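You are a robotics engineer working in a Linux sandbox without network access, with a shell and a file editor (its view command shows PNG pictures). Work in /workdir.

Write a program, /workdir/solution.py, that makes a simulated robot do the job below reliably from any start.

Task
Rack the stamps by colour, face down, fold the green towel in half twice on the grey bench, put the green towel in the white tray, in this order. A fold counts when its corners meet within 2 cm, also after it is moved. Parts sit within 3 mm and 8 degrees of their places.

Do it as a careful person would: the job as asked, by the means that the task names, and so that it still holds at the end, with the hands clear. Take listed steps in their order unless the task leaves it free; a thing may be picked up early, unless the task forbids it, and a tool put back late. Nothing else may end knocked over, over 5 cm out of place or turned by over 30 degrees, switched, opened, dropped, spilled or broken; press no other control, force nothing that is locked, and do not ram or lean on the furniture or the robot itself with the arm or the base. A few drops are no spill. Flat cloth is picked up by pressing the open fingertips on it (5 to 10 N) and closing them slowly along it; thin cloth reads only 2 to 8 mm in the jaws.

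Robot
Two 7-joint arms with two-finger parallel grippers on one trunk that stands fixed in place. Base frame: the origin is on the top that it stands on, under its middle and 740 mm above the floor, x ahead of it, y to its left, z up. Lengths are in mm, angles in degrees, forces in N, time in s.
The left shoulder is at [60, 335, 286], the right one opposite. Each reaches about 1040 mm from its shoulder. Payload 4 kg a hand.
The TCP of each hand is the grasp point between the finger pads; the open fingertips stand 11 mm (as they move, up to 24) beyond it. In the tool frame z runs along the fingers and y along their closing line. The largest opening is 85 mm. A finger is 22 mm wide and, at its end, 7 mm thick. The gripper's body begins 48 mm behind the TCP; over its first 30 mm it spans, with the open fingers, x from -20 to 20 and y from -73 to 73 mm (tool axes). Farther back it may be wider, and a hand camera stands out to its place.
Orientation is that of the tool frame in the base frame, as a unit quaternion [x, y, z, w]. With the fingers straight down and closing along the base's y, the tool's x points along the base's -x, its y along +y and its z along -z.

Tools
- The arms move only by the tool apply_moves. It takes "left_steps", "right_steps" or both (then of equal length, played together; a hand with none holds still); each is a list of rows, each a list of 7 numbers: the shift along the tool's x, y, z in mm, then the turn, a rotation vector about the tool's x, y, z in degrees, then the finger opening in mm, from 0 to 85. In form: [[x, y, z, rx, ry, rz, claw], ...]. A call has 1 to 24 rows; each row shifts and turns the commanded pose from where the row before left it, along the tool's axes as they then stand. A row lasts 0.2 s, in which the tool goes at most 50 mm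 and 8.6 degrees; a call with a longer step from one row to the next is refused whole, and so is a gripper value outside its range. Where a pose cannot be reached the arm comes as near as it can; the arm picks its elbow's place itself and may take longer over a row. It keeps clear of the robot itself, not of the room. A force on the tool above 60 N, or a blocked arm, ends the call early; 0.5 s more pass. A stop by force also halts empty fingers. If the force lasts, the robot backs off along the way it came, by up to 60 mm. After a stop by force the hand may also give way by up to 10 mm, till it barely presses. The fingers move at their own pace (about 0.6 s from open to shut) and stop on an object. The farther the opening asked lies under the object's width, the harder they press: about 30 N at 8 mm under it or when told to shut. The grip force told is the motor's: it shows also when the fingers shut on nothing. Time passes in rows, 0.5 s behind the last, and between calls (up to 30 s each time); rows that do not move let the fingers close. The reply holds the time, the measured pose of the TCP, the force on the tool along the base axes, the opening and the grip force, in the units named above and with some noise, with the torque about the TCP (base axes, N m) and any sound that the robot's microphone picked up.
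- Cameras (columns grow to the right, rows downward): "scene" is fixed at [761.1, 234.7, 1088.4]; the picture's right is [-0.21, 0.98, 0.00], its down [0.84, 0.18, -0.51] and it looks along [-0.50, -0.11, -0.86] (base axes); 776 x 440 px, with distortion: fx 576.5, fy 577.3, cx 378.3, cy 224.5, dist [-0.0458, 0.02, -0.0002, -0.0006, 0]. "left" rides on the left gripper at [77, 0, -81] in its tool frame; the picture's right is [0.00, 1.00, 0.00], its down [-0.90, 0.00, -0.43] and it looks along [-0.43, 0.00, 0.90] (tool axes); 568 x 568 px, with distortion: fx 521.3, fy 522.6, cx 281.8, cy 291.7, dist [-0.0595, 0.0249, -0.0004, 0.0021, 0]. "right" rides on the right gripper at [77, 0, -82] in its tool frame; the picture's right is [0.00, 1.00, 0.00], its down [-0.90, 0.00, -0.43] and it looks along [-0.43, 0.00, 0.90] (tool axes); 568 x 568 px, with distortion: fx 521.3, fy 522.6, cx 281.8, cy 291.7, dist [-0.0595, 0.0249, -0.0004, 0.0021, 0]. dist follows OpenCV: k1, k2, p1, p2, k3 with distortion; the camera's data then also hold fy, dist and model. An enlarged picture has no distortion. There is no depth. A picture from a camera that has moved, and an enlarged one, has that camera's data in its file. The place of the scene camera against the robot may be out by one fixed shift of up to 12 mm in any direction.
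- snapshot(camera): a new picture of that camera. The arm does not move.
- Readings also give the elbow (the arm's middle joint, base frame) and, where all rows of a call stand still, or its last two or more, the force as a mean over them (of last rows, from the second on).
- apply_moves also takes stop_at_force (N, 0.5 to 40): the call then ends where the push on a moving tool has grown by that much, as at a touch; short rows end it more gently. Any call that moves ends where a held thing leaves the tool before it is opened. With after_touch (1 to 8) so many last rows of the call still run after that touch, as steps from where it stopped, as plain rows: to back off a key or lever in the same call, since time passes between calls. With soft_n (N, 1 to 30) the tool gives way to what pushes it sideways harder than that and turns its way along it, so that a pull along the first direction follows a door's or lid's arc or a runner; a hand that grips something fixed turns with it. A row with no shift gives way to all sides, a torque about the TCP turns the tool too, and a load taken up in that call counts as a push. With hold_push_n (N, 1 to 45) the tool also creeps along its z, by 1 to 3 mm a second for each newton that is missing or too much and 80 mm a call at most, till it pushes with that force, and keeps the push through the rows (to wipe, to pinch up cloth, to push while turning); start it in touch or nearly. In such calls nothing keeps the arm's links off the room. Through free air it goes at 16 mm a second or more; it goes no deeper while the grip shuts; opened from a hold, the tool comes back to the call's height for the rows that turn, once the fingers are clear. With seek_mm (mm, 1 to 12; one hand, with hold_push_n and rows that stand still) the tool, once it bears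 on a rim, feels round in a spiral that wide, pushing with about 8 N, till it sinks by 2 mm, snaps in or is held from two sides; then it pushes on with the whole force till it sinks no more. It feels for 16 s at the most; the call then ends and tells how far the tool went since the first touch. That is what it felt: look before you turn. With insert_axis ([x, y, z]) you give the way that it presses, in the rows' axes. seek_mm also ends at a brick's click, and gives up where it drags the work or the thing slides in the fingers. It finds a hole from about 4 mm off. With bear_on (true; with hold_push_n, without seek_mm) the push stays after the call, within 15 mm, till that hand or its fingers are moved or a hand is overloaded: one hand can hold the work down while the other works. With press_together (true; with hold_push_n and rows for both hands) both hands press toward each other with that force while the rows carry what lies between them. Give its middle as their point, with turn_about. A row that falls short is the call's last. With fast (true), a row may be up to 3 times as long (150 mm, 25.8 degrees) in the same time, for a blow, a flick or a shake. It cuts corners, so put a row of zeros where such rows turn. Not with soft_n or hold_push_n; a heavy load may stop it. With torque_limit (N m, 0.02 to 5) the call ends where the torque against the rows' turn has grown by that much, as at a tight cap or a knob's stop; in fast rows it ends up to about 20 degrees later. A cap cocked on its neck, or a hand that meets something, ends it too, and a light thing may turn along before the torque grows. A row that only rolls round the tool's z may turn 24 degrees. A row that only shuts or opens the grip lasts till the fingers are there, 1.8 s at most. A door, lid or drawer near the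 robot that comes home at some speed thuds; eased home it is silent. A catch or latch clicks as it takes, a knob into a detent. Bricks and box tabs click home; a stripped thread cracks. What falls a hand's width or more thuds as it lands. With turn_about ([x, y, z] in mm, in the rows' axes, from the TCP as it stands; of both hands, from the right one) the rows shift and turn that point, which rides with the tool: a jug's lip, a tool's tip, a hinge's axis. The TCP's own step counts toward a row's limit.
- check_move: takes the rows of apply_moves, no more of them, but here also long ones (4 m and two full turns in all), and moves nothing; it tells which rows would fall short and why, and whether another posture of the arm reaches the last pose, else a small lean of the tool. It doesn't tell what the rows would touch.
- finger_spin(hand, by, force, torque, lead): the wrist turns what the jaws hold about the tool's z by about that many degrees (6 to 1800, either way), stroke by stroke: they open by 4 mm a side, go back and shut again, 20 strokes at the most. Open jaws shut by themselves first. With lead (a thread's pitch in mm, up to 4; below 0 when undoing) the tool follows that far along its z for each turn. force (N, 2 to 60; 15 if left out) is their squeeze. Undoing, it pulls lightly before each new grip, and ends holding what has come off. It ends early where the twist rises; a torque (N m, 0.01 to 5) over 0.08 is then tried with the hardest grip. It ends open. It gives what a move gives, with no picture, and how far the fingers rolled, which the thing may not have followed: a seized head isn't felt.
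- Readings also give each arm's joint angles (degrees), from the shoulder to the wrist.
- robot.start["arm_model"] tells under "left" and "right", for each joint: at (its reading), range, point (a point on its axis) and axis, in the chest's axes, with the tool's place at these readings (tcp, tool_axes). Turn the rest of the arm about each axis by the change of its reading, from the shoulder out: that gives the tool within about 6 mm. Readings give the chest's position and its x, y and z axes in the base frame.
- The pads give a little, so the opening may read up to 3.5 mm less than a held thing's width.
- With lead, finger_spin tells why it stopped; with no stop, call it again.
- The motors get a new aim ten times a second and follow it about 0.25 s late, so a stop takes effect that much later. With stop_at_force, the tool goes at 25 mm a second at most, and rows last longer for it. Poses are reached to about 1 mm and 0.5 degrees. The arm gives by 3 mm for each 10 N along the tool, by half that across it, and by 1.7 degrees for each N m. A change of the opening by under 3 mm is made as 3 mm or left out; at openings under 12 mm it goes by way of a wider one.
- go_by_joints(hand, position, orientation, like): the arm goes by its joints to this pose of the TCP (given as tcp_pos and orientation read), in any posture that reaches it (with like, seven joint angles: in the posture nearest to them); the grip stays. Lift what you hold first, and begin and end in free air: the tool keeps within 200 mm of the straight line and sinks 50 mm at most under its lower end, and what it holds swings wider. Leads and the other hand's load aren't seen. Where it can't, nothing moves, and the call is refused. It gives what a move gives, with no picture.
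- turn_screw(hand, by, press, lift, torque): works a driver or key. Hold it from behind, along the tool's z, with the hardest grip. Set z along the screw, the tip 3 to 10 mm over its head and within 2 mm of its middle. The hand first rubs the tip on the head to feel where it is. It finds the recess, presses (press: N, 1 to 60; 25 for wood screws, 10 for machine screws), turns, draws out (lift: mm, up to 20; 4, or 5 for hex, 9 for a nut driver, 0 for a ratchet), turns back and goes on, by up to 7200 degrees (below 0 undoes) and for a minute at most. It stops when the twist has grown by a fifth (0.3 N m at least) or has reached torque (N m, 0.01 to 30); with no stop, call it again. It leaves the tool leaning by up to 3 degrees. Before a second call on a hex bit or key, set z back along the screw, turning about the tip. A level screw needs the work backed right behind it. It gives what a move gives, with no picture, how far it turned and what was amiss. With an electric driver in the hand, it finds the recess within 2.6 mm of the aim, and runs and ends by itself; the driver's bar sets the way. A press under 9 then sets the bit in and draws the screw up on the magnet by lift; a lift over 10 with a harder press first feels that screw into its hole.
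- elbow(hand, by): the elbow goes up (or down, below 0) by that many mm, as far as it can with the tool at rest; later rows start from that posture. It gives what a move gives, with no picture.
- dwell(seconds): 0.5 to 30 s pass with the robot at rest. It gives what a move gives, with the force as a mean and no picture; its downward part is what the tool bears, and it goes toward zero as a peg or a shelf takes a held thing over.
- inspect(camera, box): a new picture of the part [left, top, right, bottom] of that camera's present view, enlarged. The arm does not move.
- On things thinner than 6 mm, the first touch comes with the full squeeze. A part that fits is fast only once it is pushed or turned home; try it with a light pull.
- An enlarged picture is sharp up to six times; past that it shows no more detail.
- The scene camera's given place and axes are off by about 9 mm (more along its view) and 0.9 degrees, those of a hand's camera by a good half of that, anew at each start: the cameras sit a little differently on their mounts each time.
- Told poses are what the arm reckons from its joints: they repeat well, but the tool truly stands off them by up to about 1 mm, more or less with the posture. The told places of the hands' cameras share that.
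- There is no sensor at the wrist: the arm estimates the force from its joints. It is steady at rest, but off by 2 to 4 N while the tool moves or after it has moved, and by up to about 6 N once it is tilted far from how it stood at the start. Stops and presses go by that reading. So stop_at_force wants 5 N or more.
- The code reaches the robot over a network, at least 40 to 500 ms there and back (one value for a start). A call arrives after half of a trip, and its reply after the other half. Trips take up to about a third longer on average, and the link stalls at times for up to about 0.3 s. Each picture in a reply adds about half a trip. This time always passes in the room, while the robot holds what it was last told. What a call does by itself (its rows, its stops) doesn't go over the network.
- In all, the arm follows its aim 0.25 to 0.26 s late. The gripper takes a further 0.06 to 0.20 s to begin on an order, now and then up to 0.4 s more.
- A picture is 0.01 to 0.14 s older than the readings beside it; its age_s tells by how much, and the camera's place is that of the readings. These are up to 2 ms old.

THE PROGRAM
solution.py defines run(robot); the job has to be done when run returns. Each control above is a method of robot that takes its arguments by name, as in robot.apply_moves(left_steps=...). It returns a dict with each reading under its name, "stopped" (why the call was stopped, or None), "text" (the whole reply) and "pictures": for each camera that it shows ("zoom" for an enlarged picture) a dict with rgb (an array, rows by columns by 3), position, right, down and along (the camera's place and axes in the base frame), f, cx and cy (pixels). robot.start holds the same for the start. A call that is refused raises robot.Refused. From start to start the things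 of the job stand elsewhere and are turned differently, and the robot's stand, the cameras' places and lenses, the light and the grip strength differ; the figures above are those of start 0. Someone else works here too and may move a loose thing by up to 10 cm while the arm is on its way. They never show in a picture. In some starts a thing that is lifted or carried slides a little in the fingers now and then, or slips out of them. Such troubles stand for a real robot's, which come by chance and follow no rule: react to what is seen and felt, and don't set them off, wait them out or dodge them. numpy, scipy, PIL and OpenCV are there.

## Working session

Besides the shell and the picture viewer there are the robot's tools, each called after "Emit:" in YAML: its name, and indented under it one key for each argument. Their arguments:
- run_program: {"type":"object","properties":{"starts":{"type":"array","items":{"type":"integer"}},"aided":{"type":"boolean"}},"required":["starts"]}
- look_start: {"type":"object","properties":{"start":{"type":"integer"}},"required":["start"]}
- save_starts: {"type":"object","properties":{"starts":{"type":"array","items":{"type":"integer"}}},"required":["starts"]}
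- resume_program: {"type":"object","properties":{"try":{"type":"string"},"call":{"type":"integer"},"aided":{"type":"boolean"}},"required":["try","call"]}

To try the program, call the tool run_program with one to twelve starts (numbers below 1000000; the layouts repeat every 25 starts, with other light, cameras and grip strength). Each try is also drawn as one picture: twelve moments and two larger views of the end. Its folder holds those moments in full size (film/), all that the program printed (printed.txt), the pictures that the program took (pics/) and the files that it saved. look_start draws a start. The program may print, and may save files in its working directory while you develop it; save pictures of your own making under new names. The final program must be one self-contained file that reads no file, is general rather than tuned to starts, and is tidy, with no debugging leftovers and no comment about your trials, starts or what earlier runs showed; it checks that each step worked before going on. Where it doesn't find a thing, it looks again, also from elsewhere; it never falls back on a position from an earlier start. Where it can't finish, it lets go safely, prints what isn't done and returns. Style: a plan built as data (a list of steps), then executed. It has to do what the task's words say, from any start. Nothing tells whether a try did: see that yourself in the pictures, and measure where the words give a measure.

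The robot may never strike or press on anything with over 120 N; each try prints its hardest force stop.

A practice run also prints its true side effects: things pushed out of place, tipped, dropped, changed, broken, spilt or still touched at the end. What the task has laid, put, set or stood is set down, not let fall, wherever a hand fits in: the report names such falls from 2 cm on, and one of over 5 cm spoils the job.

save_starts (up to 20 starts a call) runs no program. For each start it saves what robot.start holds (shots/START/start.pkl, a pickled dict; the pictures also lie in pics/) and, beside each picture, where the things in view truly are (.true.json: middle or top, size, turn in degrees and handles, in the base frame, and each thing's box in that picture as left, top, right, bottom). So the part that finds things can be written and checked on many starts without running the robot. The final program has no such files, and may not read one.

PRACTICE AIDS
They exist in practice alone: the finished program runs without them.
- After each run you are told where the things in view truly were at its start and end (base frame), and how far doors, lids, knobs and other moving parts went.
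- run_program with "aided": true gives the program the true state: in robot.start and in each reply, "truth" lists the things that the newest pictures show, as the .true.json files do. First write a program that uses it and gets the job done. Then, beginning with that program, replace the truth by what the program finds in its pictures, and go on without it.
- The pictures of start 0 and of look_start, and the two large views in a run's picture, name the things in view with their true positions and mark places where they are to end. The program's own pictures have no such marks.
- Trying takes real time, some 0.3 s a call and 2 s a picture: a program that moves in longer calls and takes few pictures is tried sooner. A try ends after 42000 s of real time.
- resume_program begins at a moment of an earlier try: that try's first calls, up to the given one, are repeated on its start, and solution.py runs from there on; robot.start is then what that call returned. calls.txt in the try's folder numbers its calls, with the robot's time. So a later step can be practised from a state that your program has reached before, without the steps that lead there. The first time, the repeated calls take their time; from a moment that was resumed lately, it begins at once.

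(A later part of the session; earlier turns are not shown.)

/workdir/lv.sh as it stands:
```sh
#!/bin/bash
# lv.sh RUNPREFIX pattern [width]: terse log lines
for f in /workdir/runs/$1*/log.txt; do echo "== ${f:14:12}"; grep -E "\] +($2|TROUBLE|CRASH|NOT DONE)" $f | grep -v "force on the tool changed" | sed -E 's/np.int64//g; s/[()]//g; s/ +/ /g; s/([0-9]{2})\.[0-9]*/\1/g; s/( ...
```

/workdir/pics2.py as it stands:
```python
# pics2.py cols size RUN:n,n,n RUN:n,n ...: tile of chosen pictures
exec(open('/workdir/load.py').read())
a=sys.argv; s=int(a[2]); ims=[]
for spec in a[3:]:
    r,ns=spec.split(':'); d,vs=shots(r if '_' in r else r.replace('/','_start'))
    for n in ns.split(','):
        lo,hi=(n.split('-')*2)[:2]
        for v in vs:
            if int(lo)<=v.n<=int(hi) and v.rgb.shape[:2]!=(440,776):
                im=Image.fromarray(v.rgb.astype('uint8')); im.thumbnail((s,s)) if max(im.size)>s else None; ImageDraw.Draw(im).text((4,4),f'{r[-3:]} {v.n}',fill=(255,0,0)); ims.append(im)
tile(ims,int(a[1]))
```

Emit:
run_program:
  starts: [324,325,326,327,328,329,330,331,332,333,334,335]
  aided: true

```text
start 324: the program ran to its end; ended at 1020 s after 556 calls; force stops 0; side effects: none; picture: runs/069_start324/film.png
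truly, at the start (base frame, mm): red clay stamp middle [366.0, -119.0, 25.0], turned 41.0 degrees; orange clay stamp middle [272.0, -146.0, 25.0], turned 2.0 degrees; yellow clay stamp middle [309.0, -306.0, 25.0], turned -81.0 degrees; green clay stamp middle [302.0, -3.0, 25.0], turned 46.0 degrees; blue clay stamp middle [300.0, -52.0, 25.0], turned -25.0 degrees; purple clay stamp middle [295.0, -198.0, 25.0], turned 75.0 degrees; pink clay stamp middle [418.0, -270.0, 25.0], turned -2.0 degrees; white clay stamp middle [274.0, -262.0, 25.0], turned 127.0 degrees; black clay stamp middle [377.0, 13.0, 25.0], turned 84.0 degrees; green towel middle [166.0, 172.0, 19.0], its own corners [[289.0, 213.0, 3.0], [189.0, 203.0, 1.0], [58.0, 254.0, 13.0], [126.0, 107.0, 1.0]], 24% lying open; towel tray top [250.0, 510.0, 4.0], turned 90.0 degrees
truly, at the end (base frame, mm): red clay stamp middle [96.0, -213.0, 33.0], turned 161.0 degrees; orange clay stamp middle [96.0, -169.0, 33.0], turned 2.0 degrees; yellow clay stamp middle [97.0, -126.0, 33.0], turned -81.0 degrees; green clay stamp middle [140.0, -214.0, 33.0], turned 46.0 degrees; blue clay stamp middle [140.0, -170.0, 33.0], turned -25.0 degrees; purple clay stamp middle [141.0, -125.0, 33.0], turned 74.0 degrees; pink clay stamp middle [184.0, -213.0, 33.0], turned -91.0 degrees; white clay stamp middle [184.0, -169.0, 33.0], turned 127.0 degrees; black clay stamp middle [184.0, -125.0, 33.0], turned -6.0 degrees; green towel middle [260.0, 506.0, 8.0], its own corners [[328.0, 602.0, 9.0], [324.0, 603.0, 5.0], [330.0, 600.0, 7.0], [330.0, 600.0, 9.0]], 27% lying open; grey bench top [100.0, 150.0, 0.0], turned 90.0 degrees; towel tray top [250.0, 510.0, 4.0], turned 90.0 degrees

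start 325: the program ran to its end; ended at 874 s after 528 calls; force stops 0; side effects: none; picture: runs/069_start325/film.png
truly, at the start (base frame, mm): red clay stamp middle [395.0, -86.0, 25.0], turned 113.0 degrees; orange clay stamp middle [279.0, -161.0, 25.0], turned 35.0 degrees; yellow clay stamp middle [425.0, -265.0, 25.0], turned 19.0 degrees; green clay stamp middle [268.0, -88.0, 25.0], turned 104.0 degrees; blue clay stamp middle [289.0, -46.0, 25.0], turned -169.0 degrees; purple clay stamp middle [270.0, -237.0, 25.0], turned -82.0 degrees; pink clay stamp middle [353.0, -228.0, 25.0], turned -128.0 degrees; white clay stamp middle [188.0, -277.0, 25.0], turned -42.0 degrees; black clay stamp middle [217.0, 8.0, 25.0], turned 40.0 degrees; green towel middle [178.0, 152.0, 19.0], its own corners [[239.0, 262.0, 1.0], [172.0, 189.0, 1.0], [37.0, 133.0, 14.0], [115.0, 54.0, 1.0]], 22% lying open; grey bench top [100.0, 150.0, 0.0], turned 90.0 degrees; towel tray top [250.0, 510.0, 4.0], turned 90.0 degrees
truly, at the end (base frame, mm): red clay stamp middle [95.0, -214.0, 33.0], turned 158.0 degrees; orange clay stamp middle [95.0, -170.0, 33.0], turned 35.0 degrees; yellow clay stamp middle [96.0, -126.0, 33.0], turned 34.0 degrees; green clay stamp middle [140.0, -215.0, 33.0], turned 134.0 degrees; blue clay stamp middle [140.0, -169.0, 33.0], turned -169.0 degrees; purple clay stamp middle [140.0, -127.0, 33.0], turned -82.0 degrees; pink clay stamp middle [184.0, -214.0, 33.0], turned -128.0 degrees; white clay stamp middle [184.0, -170.0, 33.0], turned -41.0 degrees; black clay stamp middle [185.0, -126.0, 33.0], turned 130.0 degrees; green towel middle [262.0, 510.0, 8.0], its own corners [[341.0, 595.0, 14.0], [338.0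, 602.0, 7.0], [337.0, 599.0, 5.0], [334.0, 603.0, 12.0]], 26% lying open; grey bench top [100.0, 150.0, 0.0], turned 90.0 degrees; towel tray top [250.0, 510.0, 4.0], turned 90.0 degrees
take the towel by a short side: stopped in row 4 (left hand): the held thing left the tool; the commanded pose is now the measured one

start 326: the program ran to its end; ended at 1042 s after 570 calls; force stops 0; side effects: none; picture: runs/069_start326/film.png
truly, at the start (base frame, mm): red clay stamp middle [403.0, -49.0, 25.0], turned 134.0 degrees; orange clay stamp middle [259.0, -208.0, 25.0], turned 92.0 degrees; yellow clay stamp middle [366.0, 11.0, 25.0], turned 42.0 degrees; green clay stamp middle [241.0, -1.0, 25.0], turned 2.0 degrees; blue clay stamp middle [218.0, -195.0, 25.0], turned 61.0 degrees; purple clay stamp middle [208.0, -254.0, 25.0], turned -117.0 degrees; pink clay stamp middle [372.0, -186.0, 25.0], turned 98.0 degrees; white clay stamp middle [261.0, -287.0, 25.0], turned -95.0 degrees; black clay stamp middle [304.0, -25.0, 25.0], turned -47.0 degrees; green towel middle [219.0, 165.0, 16.0], its own corners [[335.0, 195.0, 1.0], [240.0, 190.0, 1.0], [84.0, 241.0, 1.0], [115.0, 91.0, 1.0]], 25% lying open; grey bench top [100.0, 150.0, 0.0], turned 90.0 degrees; towel tray top [250.0, 510.0, 4.0], turned 90.0 degrees; white tray middle [250.0, 510.0, 15.0], turned 90.0 degrees
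truly, at the end (base frame, mm): red clay stamp middle [96.0, -213.0, 33.0], turned 89.0 degrees; orange clay stamp middle [96.0, -170.0, 33.0], turned 107.0 degrees; yellow clay stamp middle [96.0, -125.0, 33.0], turned 42.0 degrees; green clay stamp middle [140.0, -214.0, 33.0], turned 107.0 degrees; blue clay stamp middle [140.0, -170.0, 33.0], turned 60.0 degrees; purple clay stamp middle [140.0, -126.0, 33.0], turned -132.0 degrees; pink clay stamp middle [184.0, -213.0, 33.0], turned 98.0 degrees; white clay stamp middle [185.0, -170.0, 33.0], turned -80.0 degrees; black clay stamp middle [184.0, -125.0, 33.0], turned -47.0 degrees; green towel middle [260.0, 505.0, 8.0], its own corners [[329.0, 598.0, 7.0], [330.0, 600.0, 9.0], [329.0, 602.0, 12.0], [321.0, 605.0, 5.0]], 26% lying open; grey bench top [100.0, 150.0, 0.0], turned 90.0 degrees; towel tray top [250.0, 510.0, 4.0], turned 90.0 degrees
take the opposite corner: the right hand has no hold of the towel

start 327: the program ran to its end; ended at 1002 s after 595 calls; force stops 0; side effects: none; picture: runs/069_start327/film.png
truly, at the start (base frame, mm): red clay stamp middle [369.0, -4.0, 25.0], turned -71.0 degrees; orange clay stamp middle [207.0, -250.0, 25.0], turned -179.0 degrees; yellow clay stamp middle [292.0, -328.0, 25.0], turned 81.0 degrees; green clay stamp middle [294.0, -66.0, 25.0], turned 174.0 degrees; blue clay stamp middle [223.0, -165.0, 25.0], turned 61.0 degrees; purple clay stamp middle [262.0, -270.0, 25.0], turned 137.0 degrees; pink clay stamp middle [315.0, -395.0, 25.0], turned 68.0 degrees; white clay stamp middle [346.0, -260.0, 25.0], turned -18.0 degrees; black clay stamp middle [242.0, -42.0, 25.0], turned -14.0 degrees; green towel middle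 [132.0, 188.0, 20.0], its own corners [[221.0, 278.0, 1.0], [135.0, 227.0, 1.0], [-5.0, 208.0, 1.0], [129.0, 86.0, 1.0]], 26% lying open; towel tray top [250.0, 510.0, 4.0], turned 90.0 degrees
truly, at the end (base frame, mm): red clay stamp middle [96.0, -213.0, 33.0], turned -131.0 degrees; orange clay stamp middle [97.0, -170.0, 33.0], turned -164.0 degrees; yellow clay stamp middle [96.0, -125.0, 33.0], turned 90.0 degrees; green clay stamp middle [140.0, -214.0, 33.0], turned -77.0 degrees; blue clay stamp middle [140.0, -169.0, 33.0], turned 61.0 degrees; purple clay stamp middle [140.0, -125.0, 33.0], turned 122.0 degrees; pink clay stamp middle [184.0, -213.0, 33.0], turned -52.0 degrees; white clay stamp middle [184.0, -169.0, 33.0], turned -51.0 degrees; black clay stamp middle [184.0, -125.0, 33.0], turned 0.0 degrees; green towel middle [266.0, 506.0, 8.0], its own corners [[339.0, 597.0, 10.0], [336.0, 597.0, 6.0], [332.0, 602.0, 5.0], [335.0, 600.0, 11.0]], 27% lying open; towel tray top [250.0, 510.0, 4.0], turned 90.0 degrees
take the opposite corner: stopped in row 23 (right hand): the held thing left the tool; the commanded pose is now the measured one

start 328: the program ran to its end; ended at 854 s after 501 calls; force stops 0; side effects: none; picture: runs/069_start328/film.png
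truly, at the start (base frame, mm): red clay stamp middle [371.0, -33.0, 25.0], turned -100.0 degrees; orange clay stamp middle [188.0, -270.0, 25.0], turned -143.0 degrees; yellow clay stamp middle [309.0, -105.0, 25.0], turned -118.0 degrees; green clay stamp middle [246.0, 41.0, 25.0], turned -135.0 degrees; blue clay stamp middle [248.0, -111.0, 25.0], turned 21.0 degrees; purple clay stamp middle [346.0, -204.0, 25.0], turned 56.0 degrees; pink clay stamp middle [338.0, -391.0, 25.0], turned 59.0 degrees; white clay stamp middle [240.0, -380.0, 25.0], turned -108.0 degrees; black clay stamp middle [242.0, -228.0, 25.0], turned -169.0 degrees; green towel middle [134.0, 170.0, 21.0], its own corners [[207.0, 275.0, 1.0], [110.0, 201.0, 2.0], [-6.0, 146.0, 15.0], [120.0, 37.0, 1.0]], 25% lying open; towel tray top [250.0, 510.0, 4.0], turned 90.0 degrees
truly, at the end (base frame, mm): red clay stamp middle [95.0, -214.0, 33.0], turned -145.0 degrees; orange clay stamp middle [96.0, -169.0, 33.0], turned -129.0 degrees; yellow clay stamp middle [96.0, -126.0, 33.0], turned -132.0 degrees; green clay stamp middle [140.0, -214.0, 33.0], turned -29.0 degrees; blue clay stamp middle [139.0, -170.0, 33.0], turned 36.0 degrees; purple clay stamp middle [139.0, -126.0, 33.0], turned 56.0 degrees; pink clay stamp middle [184.0, -213.0, 33.0], turned -61.0 degrees; white clay stamp middle [183.0, -170.0, 33.0], turned 147.0 degrees; black clay stamp middle [184.0, -126.0, 33.0], turned -169.0 degrees; green towel middle [260.0, 508.0, 8.0], its own corners [[331.0, 601.0, 11.0], [330.0, 602.0, 7.0], [328.0, 603.0, 5.0], [328.0, 603.0, 13.0]], 25% lying open; grey bench top [100.0, 150.0, 0.0], turned 90.0 degrees; towel tray top [250.0, 510.0, 4.0], turned 90.0 degrees

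start 329: the program ran to its end; ended at 876 s after 549 calls; force stops 0; side effects: none; picture: runs/069_start329/film.png
truly, at the start (base frame, mm): red clay stamp middle [376.0, 11.0, 25.0], turned 13.0 degrees; orange clay stamp middle [278.0, -166.0, 25.0], turned 81.0 degrees; yellow clay stamp middle [414.0, -240.0, 25.0], turned -143.0 degrees; green clay stamp middle [301.0, -48.0, 25.0], turned -25.0 degrees; blue clay stamp middle [180.0, -37.0, 25.0], turned -168.0 degrees; purple clay stamp middle [266.0, -259.0, 25.0], turned -41.0 degrees; pink clay stamp middle [355.0, -328.0, 25.0], turned 160.0 degrees; white clay stamp middle [366.0, -237.0, 25.0], turned 83.0 degrees; black clay stamp middle [362.0, -69.0, 25.0], turned 8.0 degrees; green towel middle [213.0, 193.0, 18.0], its own corners [[280.0, 289.0, 1.0], [213.0, 219.0, 1.0], [74.0, 160.0, 1.0], [266.0, 92.0, 1.0]], 24% lying open; grey bench top [100.0, 150.0, 0.0], turned 90.0 degrees; towel tray top [250.0, 510.0, 4.0], turned 90.0 degrees
truly, at the end (base frame, mm): red clay stamp middle [97.0, -214.0, 33.0], turned 58.0 degrees; orange clay stamp middle [95.0, -170.0, 33.0], turned 81.0 degrees; yellow clay stamp middle [95.0, -126.0, 33.0], turned -143.0 degrees; green clay stamp middle [140.0, -213.0, 33.0], turned 81.0 degrees; blue clay stamp middle [140.0, -170.0, 33.0], turned -153.0 degrees; purple clay stamp middle [139.0, -126.0, 33.0], turned -53.0 degrees; pink clay stamp middle [184.0, -215.0, 33.0], turned 54.0 degrees; white clay stamp middle [184.0, -171.0, 33.0], turned 105.0 degrees; black clay stamp middle [184.0, -125.0, 33.0], turned 8.0 degrees; green towel middle [258.0, 508.0, 8.0], its own corners [[325.0, 602.0, 8.0], [331.0, 599.0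, 8.0], [330.0, 601.0, 15.0], [318.0, 607.0, 7.0]], 27% lying open; grey bench top [100.0, 150.0, 0.0], turned 90.0 degrees; towel tray top [250.0, 510.0, 4.0], turned 90.0 degrees
take the opposite corner: stopped in row 24 (right hand): the held thing left the tool; the commanded pose is now the measured one

start 330: the program ran to its end; ended at 859 s after 502 calls; force stops 0; side effects: none; picture: runs/069_start330/film.png
truly, at the start (base frame, mm): red clay stamp middle [407.0, -3.0, 25.0], turned 10.0 degrees; orange clay stamp middle [205.0, -285.0, 25.0], turned -101.0 degrees; yellow clay stamp middle [303.0, -49.0, 25.0], turned -159.0 degrees; green clay stamp middle [208.0, -75.0, 25.0], turned -123.0 degrees; blue clay stamp middle [253.0, -256.0, 25.0], turned 63.0 degrees; purple clay stamp middle [272.0, -113.0, 25.0], turned 91.0 degrees; pink clay stamp middle [385.0, -247.0, 25.0], turned 60.0 degrees; white clay stamp middle [287.0, -352.0, 25.0], turned 21.0 degrees; black clay stamp middle [387.0, -100.0, 25.0], turned 131.0 degrees; green towel middle [183.0, 141.0, 22.0], its own corners [[296.0, 192.0, 1.0], [171.0, 183.0, 1.0], [41.0, 182.0, 1.0], [108.0, 52.0, 1.0]], 23% lying open; grey bench top [100.0, 150.0, 0.0], turned 90.0 degrees; towel tray top [250.0, 510.0, 4.0], turned 90.0 degrees
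truly, at the end (base frame, mm): red clay stamp middle [95.0, -214.0, 33.0], turned -50.0 degrees; orange clay stamp middle [96.0, -170.0, 33.0], turned -100.0 degrees; yellow clay stamp middle [97.0, -126.0, 33.0], turned -159.0 degrees; green clay stamp middle [141.0, -214.0, 33.0], turned -123.0 degrees; blue clay stamp middle [140.0, -170.0, 33.0], turned -27.0 degrees; purple clay stamp middle [140.0, -125.0, 33.0], turned 76.0 degrees; pink clay stamp middle [184.0, -213.0, 33.0], turned 15.0 degrees; white clay stamp middle [185.0, -170.0, 33.0], turned 51.0 degrees; black clay stamp middle [184.0, -126.0, 33.0], turned 40.0 degrees; green towel middle [264.0, 508.0, 8.0], its own corners [[337.0, 600.0, 11.0], [336.0, 596.0, 6.0], [332.0, 603.0, 5.0], [335.0, 600.0, 12.0]], 26% lying open; grey bench top [100.0, 150.0, 0.0], turned 90.0 degrees; towel tray top [250.0, 510.0, 4.0], turned 90.0 degrees

start 331: the program ran to its end; ended at 1108 s after 669 calls; force stops 0; side effects: none; picture: runs/069_start331/film.png
truly, at the start (base frame, mm): red clay stamp middle [399.0, -126.0, 25.0], turned 4.0 degrees; orange clay stamp middle [211.0, -328.0, 25.0], turned 97.0 degrees; yellow clay stamp middle [414.0, -191.0, 25.0], turned -132.0 degrees; green clay stamp middle [323.0, -8.0, 25.0], turned 172.0 degrees; blue clay stamp middle [228.0, -150.0, 25.0], turned 124.0 degrees; purple clay stamp middle [245.0, -205.0, 25.0], turned 102.0 degrees; pink clay stamp middle [333.0, -214.0, 25.0], turned 137.0 degrees; white clay stamp middle [242.0, -255.0, 25.0], turned 84.0 degrees; black clay stamp middle [276.0, -149.0, 25.0], turned 72.0 degrees; green towel middle [182.0, 167.0, 20.0], its own corners [[273.0, 261.0, 1.0], [187.0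, 207.0, 1.0], [37.0, 146.0, 1.0], [216.0, 10.0, 1.0]], 31% lying open; grey bench top [100.0, 150.0, 0.0], turned 90.0 degrees; towel tray top [250.0, 510.0, 4.0], turned 90.0 degrees
truly, at the end (base frame, mm): red clay stamp middle [96.0, -215.0, 33.0], turned 49.0 degrees; orange clay stamp middle [96.0, -171.0, 33.0], turned 111.0 degrees; yellow clay stamp middle [96.0, -125.0, 33.0], turned -132.0 degrees; green clay stamp middle [140.0, -214.0, 33.0], turned -172.0 degrees; blue clay stamp middle [139.0, -171.0, 33.0], turned 126.0 degrees; purple clay stamp middle [140.0, -126.0, 33.0], turned 92.0 degrees; pink clay stamp middle [185.0, -214.0, 33.0], turned 126.0 degrees; white clay stamp middle [183.0, -170.0, 33.0], turned 103.0 degrees; black clay stamp middle [184.0, -125.0, 33.0], turned 72.0 degrees; green towel middle [257.0, 501.0, 10.0], its own corners [[328.0, 601.0, 10.0], [230.0, 508.0, 12.0], [327.0, 598.0, 5.0], [330.0, 598.0, 7.0]], 26% lying open; grey bench top [100.0, 150.0, 0.0], turned 90.0 degrees; towel tray top [250.0, 510.0, 4.0], turned 90.0 degrees
spread the towel: the towel does not lie flat
lay half of the towel down: a corner of the towel is rolled up

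start 332: the program ran to its end; ended at 1045 s after 581 calls; force stops 0; side effects: none; picture: runs/069_start332/film.png
truly, at the start (base frame, mm): red clay stamp middle [385.0, -158.0, 25.0], turned -11.0 degrees; orange clay stamp middle [305.0, -275.0, 25.0], turned 25.0 degrees; yellow clay stamp middle [352.0, -202.0, 25.0], turned 179.0 degrees; green clay stamp middle [277.0, 1.0, 25.0], turned -112.0 degrees; blue clay stamp middle [264.0, -126.0, 25.0], turned -81.0 degrees; purple clay stamp middle [222.0, -287.0, 25.0], turned 157.0 degrees; pink clay stamp middle [432.0, -317.0, 25.0], turned 180.0 degrees; white clay stamp middle [364.0, -313.0, 25.0], turned -45.0 degrees; black clay stamp middle [399.0, -104.0, 25.0], turned 91.0 degrees; green towel middle [218.0, 164.0, 20.0], its own corners [[330.0, 208.0, 1.0], [238.0, 188.0, 1.0], [93.0, 228.0, 1.0], [229.0, 60.0, 1.0]], 25% lying open; grey bench top [100.0, 150.0, 0.0], turned 90.0 degrees; towel tray top [250.0, 510.0, 4.0], turned 90.0 degrees
truly, at the end (base frame, mm): red clay stamp middle [96.0, -214.0, 33.0], turned -26.0 degrees; orange clay stamp middle [96.0, -169.0, 33.0], turned 39.0 degrees; yellow clay stamp middle [96.0, -125.0, 33.0], turned 179.0 degrees; green clay stamp middle [140.0, -214.0, 33.0], turned -7.0 degrees; blue clay stamp middle [141.0, -170.0, 33.0], turned -82.0 degrees; purple clay stamp middle [140.0, -126.0, 33.0], turned 142.0 degrees; pink clay stamp middle [185.0, -214.0, 33.0], turned 59.0 degrees; white clay stamp middle [184.0, -169.0, 33.0], turned -29.0 degrees; black clay stamp middle [184.0, -125.0, 33.0], turned 91.0 degrees; green towel middle [262.0, 508.0, 8.0], its own corners [[329.0, 603.0, 5.0], [334.0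, 602.0, 10.0], [337.0, 598.0, 10.0], [330.0, 602.0, 7.0]], 26% lying open; grey bench top [100.0, 150.0, 0.0], turned 90.0 degrees; towel tray top [250.0, 510.0, 4.0], turned 90.0 degrees
take the towel by a short side: the towel's short side does not lie free

start 333: the program ran to its end; ended at 933 s after 535 calls; force stops 0; side effects: none; picture: runs/069_start333/film.png
truly, at the start (base frame, mm): red clay stamp middle [276.0, 43.0, 25.0], turned 140.0 degrees; orange clay stamp middle [145.0, -313.0, 25.0], turned -144.0 degrees; yellow clay stamp middle [377.0, -142.0, 25.0], turned 73.0 degrees; green clay stamp middle [220.0, -27.0, 25.0], turned -33.0 degrees; blue clay stamp middle [235.0, -145.0, 25.0], turned 164.0 degrees; purple clay stamp middle [294.0, -156.0, 25.0], turned 120.0 degrees; pink clay stamp middle [367.0, -225.0, 25.0], turned -128.0 degrees; white clay stamp middle [249.0, -292.0, 25.0], turned 108.0 degrees; black clay stamp middle [221.0, -74.0, 25.0], turned -73.0 degrees; green towel middle [113.0, 172.0, 20.0], its own corners [[229.0, 218.0, 1.0], [136.0, 203.0, 1.0], [-22.0, 244.0, 1.0], [31.0, 55.0, 1.0]], 28% lying open; grey bench top [100.0, 150.0, 0.0], turned 90.0 degrees; towel tray top [250.0, 510.0, 4.0], turned 90.0 degrees; white tray middle [250.0, 510.0, 15.0], turned 90.0 degrees
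truly, at the end (base frame, mm): red clay stamp middle [95.0, -214.0, 33.0], turned 77.0 degrees; orange clay stamp middle [96.0, -171.0, 33.0], turned -159.0 degrees; yellow clay stamp middle [96.0, -126.0, 33.0], turned 73.0 degrees; green clay stamp middle [139.0, -214.0, 33.0], turned 87.0 degrees; purple clay stamp middle [140.0, -126.0, 33.0], turned 121.0 degrees; pink clay stamp middle [184.0, -213.0, 33.0], turned -127.0 degrees; white clay stamp middle [184.0, -170.0, 33.0], turned 93.0 degrees; green towel middle [261.0, 507.0, 8.0], its own corners [[335.0, 599.0, 10.0], [329.0, 601.0, 5.0], [337.0, 597.0, 8.0], [337.0, 595.0, 10.0]], 26% lying open; grey bench top [100.0, 150.0, 0.0], turned 90.0 degrees; towel tray top [250.0, 510.0, 4.0], turned 90.0 degrees

start 334: the program ran to its end; ended at 847 s after 496 calls; force stops 0; side effects: none; picture: runs/069_start334/film.png
truly, at the start (base frame, mm): red clay stamp middle [332.0, 25.0, 25.0], turned 160.0 degrees; orange clay stamp middle [249.0, -235.0, 25.0], turned -136.0 degrees; yellow clay stamp middle [356.0, -112.0, 25.0], turned -110.0 degrees; green clay stamp middle [219.0, -13.0, 25.0], turned 124.0 degrees; blue clay stamp middle [248.0, -94.0, 25.0], turned 84.0 degrees; purple clay stamp middle [294.0, -176.0, 25.0], turned -26.0 degrees; pink clay stamp middle [411.0, -188.0, 25.0], turned 112.0 degrees; white clay stamp middle [240.0, -182.0, 25.0], turned 115.0 degrees; black clay stamp middle [361.0, 83.0, 25.0], turned 168.0 degrees; green towel middle [166.0, 168.0, 19.0], its own corners [[277.0, 230.0, 1.0], [161.0, 210.0, 2.0], [15.0, 207.0, 1.0], [135.0, 27.0, 1.0]], 35% lying open; grey bench top [100.0, 150.0, 0.0], turned 90.0 degrees; towel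 tray top [250.0, 510.0, 4.0], turned 90.0 degrees; white tray middle [250.0, 510.0, 15.0], turned 90.0 degrees
truly, at the end (base frame, mm): red clay stamp middle [96.0, -213.0, 33.0], turned 100.0 degrees; orange clay stamp middle [97.0, -170.0, 33.0], turned -137.0 degrees; yellow clay stamp middle [96.0, -126.0, 33.0], turned -110.0 degrees; green clay stamp middle [141.0, -215.0, 33.0], turned -131.0 degrees; blue clay stamp middle [140.0, -171.0, 33.0], turned 99.0 degrees; purple clay stamp middle [140.0, -125.0, 33.0], turned -42.0 degrees; pink clay stamp middle [185.0, -214.0, 33.0], turned 109.0 degrees; white clay stamp middle [184.0, -171.0, 33.0], turned 115.0 degrees; black clay stamp middle [184.0, -125.0, 33.0], turned 168.0 degrees; green towel middle [261.0, 505.0, 8.0], its own corners [[336.0, 598.0, 9.0], [339.0, 590.0, 6.0], [333.0, 598.0, 7.0], [329.0, 598.0, 14.0]], 27% lying open; grey bench top [100.0, 150.0, 0.0], turned 90.0 degrees; towel tray top [250.0, 510.0, 4.0], turned 90.0 degrees

start 335: the program ran to its end; ended at 1355 s after 870 calls; force stops 0; side effects: none; picture: runs/069_start335/film.png
truly, at the start (base frame, mm): red clay stamp middle [310.0, -48.0, 25.0], turned -168.0 degrees; orange clay stamp middle [193.0, -314.0, 25.0], turned -82.0 degrees; yellow clay stamp middle [378.0, -194.0, 25.0], turned 91.0 degrees; green clay stamp middle [319.0, 44.0, 25.0], turned 88.0 degrees; blue clay stamp middle [249.0, -154.0, 25.0], turned -64.0 degrees; purple clay stamp middle [262.0, -314.0, 25.0], turned -5.0 degrees; pink clay stamp middle [421.0, -192.0, 25.0], turned -44.0 degrees; white clay stamp middle [330.0, -189.0, 25.0], turned 93.0 degrees; black clay stamp middle [388.0, -42.0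, 25.0], turned -158.0 degrees; green towel middle [150.0, 173.0, 21.0], its own corners [[242.0, 264.0, 1.0], [156.0, 212.0, 1.0], [1.0, 138.0, 1.0], [200.0, 54.0, 1.0]], 28% lying open; grey bench top [100.0, 150.0, 0.0], turned 90.0 degrees; towel tray top [250.0, 510.0, 4.0], turned 90.0 degrees
truly, at the end (base frame, mm): red clay stamp middle [97.0, -214.0, 33.0], turned -48.0 degrees; orange clay stamp middle [95.0, -170.0, 33.0], turned -97.0 degrees; yellow clay stamp middle [95.0, -127.0, 33.0], turned 72.0 degrees; green clay stamp middle [140.0, -214.0, 33.0], turned 87.0 degrees; blue clay stamp middle [140.0, -170.0, 33.0], turned -64.0 degrees; purple clay stamp middle [141.0, -126.0, 33.0], turned -19.0 degrees; pink clay stamp middle [184.0, -214.0, 33.0], turned -81.0 degrees; white clay stamp middle [184.0, -169.0, 33.0], turned 108.0 degrees; black clay stamp middle [184.0, -125.0, 33.0], turned -159.0 degrees; green towel middle [262.0, 507.0, 8.0], its own corners [[338.0, 598.0, 9.0], [340.0, 591.0, 7.0], [335.0, 598.0, 5.0], [333.0, 601.0, 15.0]], 27% lying open; grey bench top [100.0, 150.0, 0.0], turned 90.0 degrees; towel tray top [250.0, 510.0, 4.0], turned 90.0 degrees
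rack the stamps by colour, face down: the pink stamp does not go into its hole
rack the stamps by colour, face down: the pink stamp does not go into its hole
rack the stamps by colour, face down: the pink stamp does not go into its hole
take the towel by a short side: stopped in row 4 (left hand): the held thing left the tool; the commanded pose is now the measured one
```

```bash
cd /workdir && cp -r src src_good10; ./lv.sh 069_start331 'ends|fold|laid|face|slid|sharp|line|drawn|gripped|STEP 1[0-9]|\[stop' 190 | tail -42; ./lv.sh 069 'ends|fold' 150 | grep -v "fold is" | awk '/^==/{print; next} {print}' | tail -90
```

```text
515 ends {[326,229],[355,-65]} 296 T[[355,-64,3],[314,221,5],[274,215,113],[275,-74,108]]
515 line [10,3.4]
515 sharp 90
515 TROUBLE lay half of the towel down a corner of the towel is rolled up
523 sharp 87
523 sharp 97
523 STEP 10 take the towel's flat side
533 slid {[454,215],[451,-78]} T[[451,-78,1],[436,210,5],[401,213,3],[373,-80,2]]
540 slid {[459,213],[462,-73]} T[[464,-76,-6],[446,210,4],[410,213,3],[387,-80,2]]
543 face [[-1.3,-1.1,4.5],2.4,[-0.6,1.9,1.7],1.5]
545 STEP 11 lay half of the towel down
552 ends {[355,228],[365,-65]} 294 T[[275,-77,112],[275,198,94],[356,230,1],[365,-64,1]]
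552 line [0.2,1.5]
552 sharp 90
552 sharp 92
552 STEP 12 fold the towel in half
558 laid T[[367,-68,2],[347,211,8],[362,230,1],[365,-65,1]]
558 STEP 13 turn the folded towel
564 [stop] stopped in row 3 left hand: the held thing left the tool; the commanded pose is now the measured one
570 STEP 14 check the first fold
575 fold T[[450,122,2],[170,126,8],[152,143,1],[448,118,1]]
575 fold is 3.6 [2.7 -4.7] 104
575 STEP 15 fold the towel in half again
586 slid {[466,128],[462,-67]} T[[467,129,1],[187,114,8],[169,130,1],[466,125,-3]]
589 face [[-2.7,-0.2,8.2],2.8,[-1.3,-1.3,1.4],2.4]
595 drawn False
600 ends {[377,125],[381,-53]} 178 T[[317,126,93],[352,118,1],[373,130,13],[318,123,90]]
600 line [0.3,3.2]
600 sharp 94
600 sharp 103
605 laid T[[388,133,12],[357,118,1],[380,130,7],[387,130,9]]
605 STEP 16 check the second fold
609 fold T[[388,133,12],[357,118,1],[380,130,7],[387,130,9]]
609 fold is 5.6 [4.9 7.3] 109
609 STEP 17 put the towel in the tray
619 slid {[463,123],[465,-64]} T[[462,128,12],[432,112,1],[453,125,5],[461,125,8]]
626 slid {[468,123],[469,-65]} T[[467,127,12],[437,111,1],[458,124,3],[466,124,7]]
639 face [[-0.6,0.5,8.4],4.1,[-1.3,-0.2,8.6],4.8]
639 gripped False
659 STEP 18 check the towel in the tray
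667 fold T[[328,601,10],[230,508,12],[327,598,5],[330,598,7]]
667 fold is 0.9 [1.4 3.5] 105
== 069_start324
443 ends {[351,216],[354,-74]} 290 T[[274,-76,109],[274,217,105],[353,215,1],[353,-75,1]]
467 fold T[[446,126,2],[150,132,5],[154,138,1],[446,124,1]]
489 ends {[376,134],[387,-55]} 190 T[[317,128,86],[368,140,1],[376,137,5],[318,127,84]]
498 fold T[[377,139,6],[369,140,1],[376,137,2],[377,138,4]]
553 fold T[[328,602,9],[324,603,5],[330,600,7],[330,600,9]]
== 069_start325
321 TROUBLE take the towel by a short side stopped in row 4 left hand: the held thing left the tool; the commanded pose is now the measured one
415 ends {[353,221],[354,-76]} 297 T[[353,-74,6],[353,221,3],[275,219,112],[274,-78,111]]
438 fold T[[449,120,4],[153,142,3],[146,124,1],[443,127,3]]
460 ends {[374,143],[391,-53]} 197 T[[318,122,91],[374,145,2],[375,141,1],[317,128,87]]
469 fold T[[383,139,10],[377,145,2],[378,141,1],[377,144,9]]
525 fold T[[341,595,14],[338,602,7],[337,599,5],[334,603,12]]
== 069_start326
301 TROUBLE take the opposite corner the right hand has no hold of the towel
460 ends {[368,203],[353,-87]} 291 T[[368,204,1],[353,-87,1],[276,-76,114],[275,217,111]]
483 fold T[[156,138,1],[447,130,1],[450,134,2],[154,138,9]]
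507 ends {[382,130],[387,-57]} 187 T[[382,130,6],[319,125,87],[319,129,90],[372,137,1]]
516 fold T[[385,130,3],[388,132,5],[388,135,8],[376,137,1]]
568 fold T[[329,598,7],[330,600,9],[329,602,12],[321,605,5]]
== 069_start327
297 TROUBLE take the opposite corner stopped in row 23 right hand: the held thing left the tool; the commanded pose is now the measured one
485 ends {[355,234],[368,-64]} 298 T[[368,-62,4],[354,233,5],[275,219,116],[276,-75,110]]
509 fold T[[450,113,2],[155,143,3],[153,144,5],[450,116,3]]
531 ends {[365,135],[376,-57]} 193 T[[319,121,95],[367,131,1],[364,137,1],[318,124,93]]
540 fold T[[379,132,5],[373,132,2],[369,137,1],[377,134,6]]
592 fold T[[339,597,10],[336,597,6],[332,602,5],[335,600,11]]
== 069_start328
390 ends {[350,214],[351,-79]} 293 T[[350,-79,1],[350,214,1],[275,219,111],[275,-78,113]]
413 fold T[[447,116,1],[150,138,1],[147,134,2],[445,122,5]]
437 ends {[369,141],[386,-52]} 194 T[[319,124,91],[371,141,3],[370,142,1],[318,128,90]]
446 fold T[[380,140,8],[376,141,3],[375,142,1],[377,142,11]]
498 fold T[[331,601,11],[330,602,7],[328,603,5],[328,603,13]]
== 069_start329
299 TROUBLE take the opposite corner stopped in row 24 right hand: the held thing left the tool; the commanded pose is now the measured one
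437 ends {[330,231],[342,-60]} 291 T[[331,230,1],[343,-60,1],[276,-76,109],[275,213,116]]
464 fold T[[156,141,1],[449,115,1],[451,119,6],[154,141,3]]
485 ends {[368,130],[377,-57]} 188 T[[366,130,7],[318,119,92],[317,122,94],[359,135,7]]
494 fold T[[368,130,3],[378,128,3],[378,130,11],[361,136,3]]
546 fold T[[325,602,8],[331,599,8],[330,601,15],[318,607,7]]
== 069_start330
390 ends {[361,216],[360,-84]} 300 T[[357,-81,9],[361,213,6],[274,217,111],[275,-82,107]]
417 fold T[[445,119,2],[148,132,4],[148,131,6],[444,120,4]]
438 ends {[363,138],[380,-48]} 187 T[[317,127,92],[366,137,1],[359,144,1],[316,127,93]]
447 fold T[[374,142,6],[371,137,1],[363,144,1],[374,142,8]]
499 fold T[[337,600,11],[336,596,6],[332,603,5],[335,600,12]]
== 069_start331
393 TROUBLE spread the towel the towel does not lie flat
515 ends {[326,229],[355,-65]} 296 T[[355,-64,3],[314,221,5],[274,215,113],[275,-74,108]]
515 TROUBLE lay half of the towel down a corner of the towel is rolled up
552 ends {[355,228],[365,-65]} 294 T[[275,-77,112],[275,198,94],[356,230,1],[365,-64,1]]
575 fold T[[450,122,2],[170,126,8],[152,143,1],[448,118,1]]
600 ends {[377,125],[381,-53]} 178 T[[317,126,93],[352,118,1],[373,130,13],[318,123,90]]
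609 fold T[[388,133,12],[357,118,1],[380,130,7],[387,130,9]]
667 fold T[[328,601,10],[230,508,12],[327,598,5],[330,598,7]]
== 069_start332
349 TROUBLE take the towel by a short side the towel's short side does not lie free
466 ends {[361,221],[365,-73]} 294 T[[276,217,112],[277,-73,113],[365,-72,4],[361,221,1]]
494 fold T[[157,135,5],[451,116,2],[454,110,1],[158,135,1]]
517 ends {[372,141],[390,-52]} 194 T[[371,141,1],[319,126,90],[319,121,93],[372,139,3]]
526 fold T[[372,141,1],[380,141,4],[384,137,4],[373,139,2]]
578 fold T[[329,603,5],[334,602,10],[337,598,10],[330,602,7]]
== 069_start333
423 ends {[352,216],[349,-74]} 291 T[[273,-78,110],[274,216,112],[354,217,1],[350,-74,1]]
446 fold T[[448,126,1],[156,134,8],[154,136,1],[450,117,1]]
471 ends {[377,119],[373,-70]} 190 T[[317,128,90],[373,124,1],[380,119,7],[318,120,91]]
481 fold T[[381,124,7],[373,124,1],[380,120,6],[383,118,7]]
533 fold T[[335,599,10],[329,601,5],[337,597,8],[337,595,10]]
== 069_start334
380 ends {[351,220],[357,-80]} 300 T[[354,-77,8],[347,216,10],[276,218,111],[276,-76,105]]
407 fold T[[450,112,1],[155,149,1],[155,150,3],[449,110,5]]
428 ends {[378,133],[384,-57]} 190 T[[319,127,88],[381,127,3],[374,135,5],[318,125,87]]
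437 fold T[[381,137,4],[384,127,2],[377,135,2],[378,134,9]]
493 fold T[[336,598,9],[339,590,6],[333,598,7],[329,598,14]]
== 069_start335
327 TROUBLE rack the stamps by colour,face down the pink stamp does not go into its hole
436 TROUBLE rack the stamps by colour,face down the pink stamp does not go into its hole
539 TROUBLE rack the stamps by colour,face down the pink stamp does not go into its hole
663 TROUBLE take the towel by a short side stopped in row 4 left hand: the held thing left the tool; the commanded pose is now the measured one
756 ends {[357,218],[355,-76]} 294 T[[354,-75,1],[357,217,1],[275,218,111],[275,-76,110]]
779 fold T[[448,116,1],[155,141,1],[152,140,2],[446,119,6]]
807 ends {[376,139],[390,-52]} 193 T[[319,127,87],[380,134,5],[375,140,1],[318,129,87]]
816 fold T[[378,142,7],[380,134,4],[375,140,1],[377,143,12]]
868 fold T[[338,598,9],[340,591,7],[335,598,5],[333,601,15]]
```

```bash
cd /workdir && python3 pics2.py 4 480 069/331:505-575 067/323:684-716
```

```text
(no output)
```

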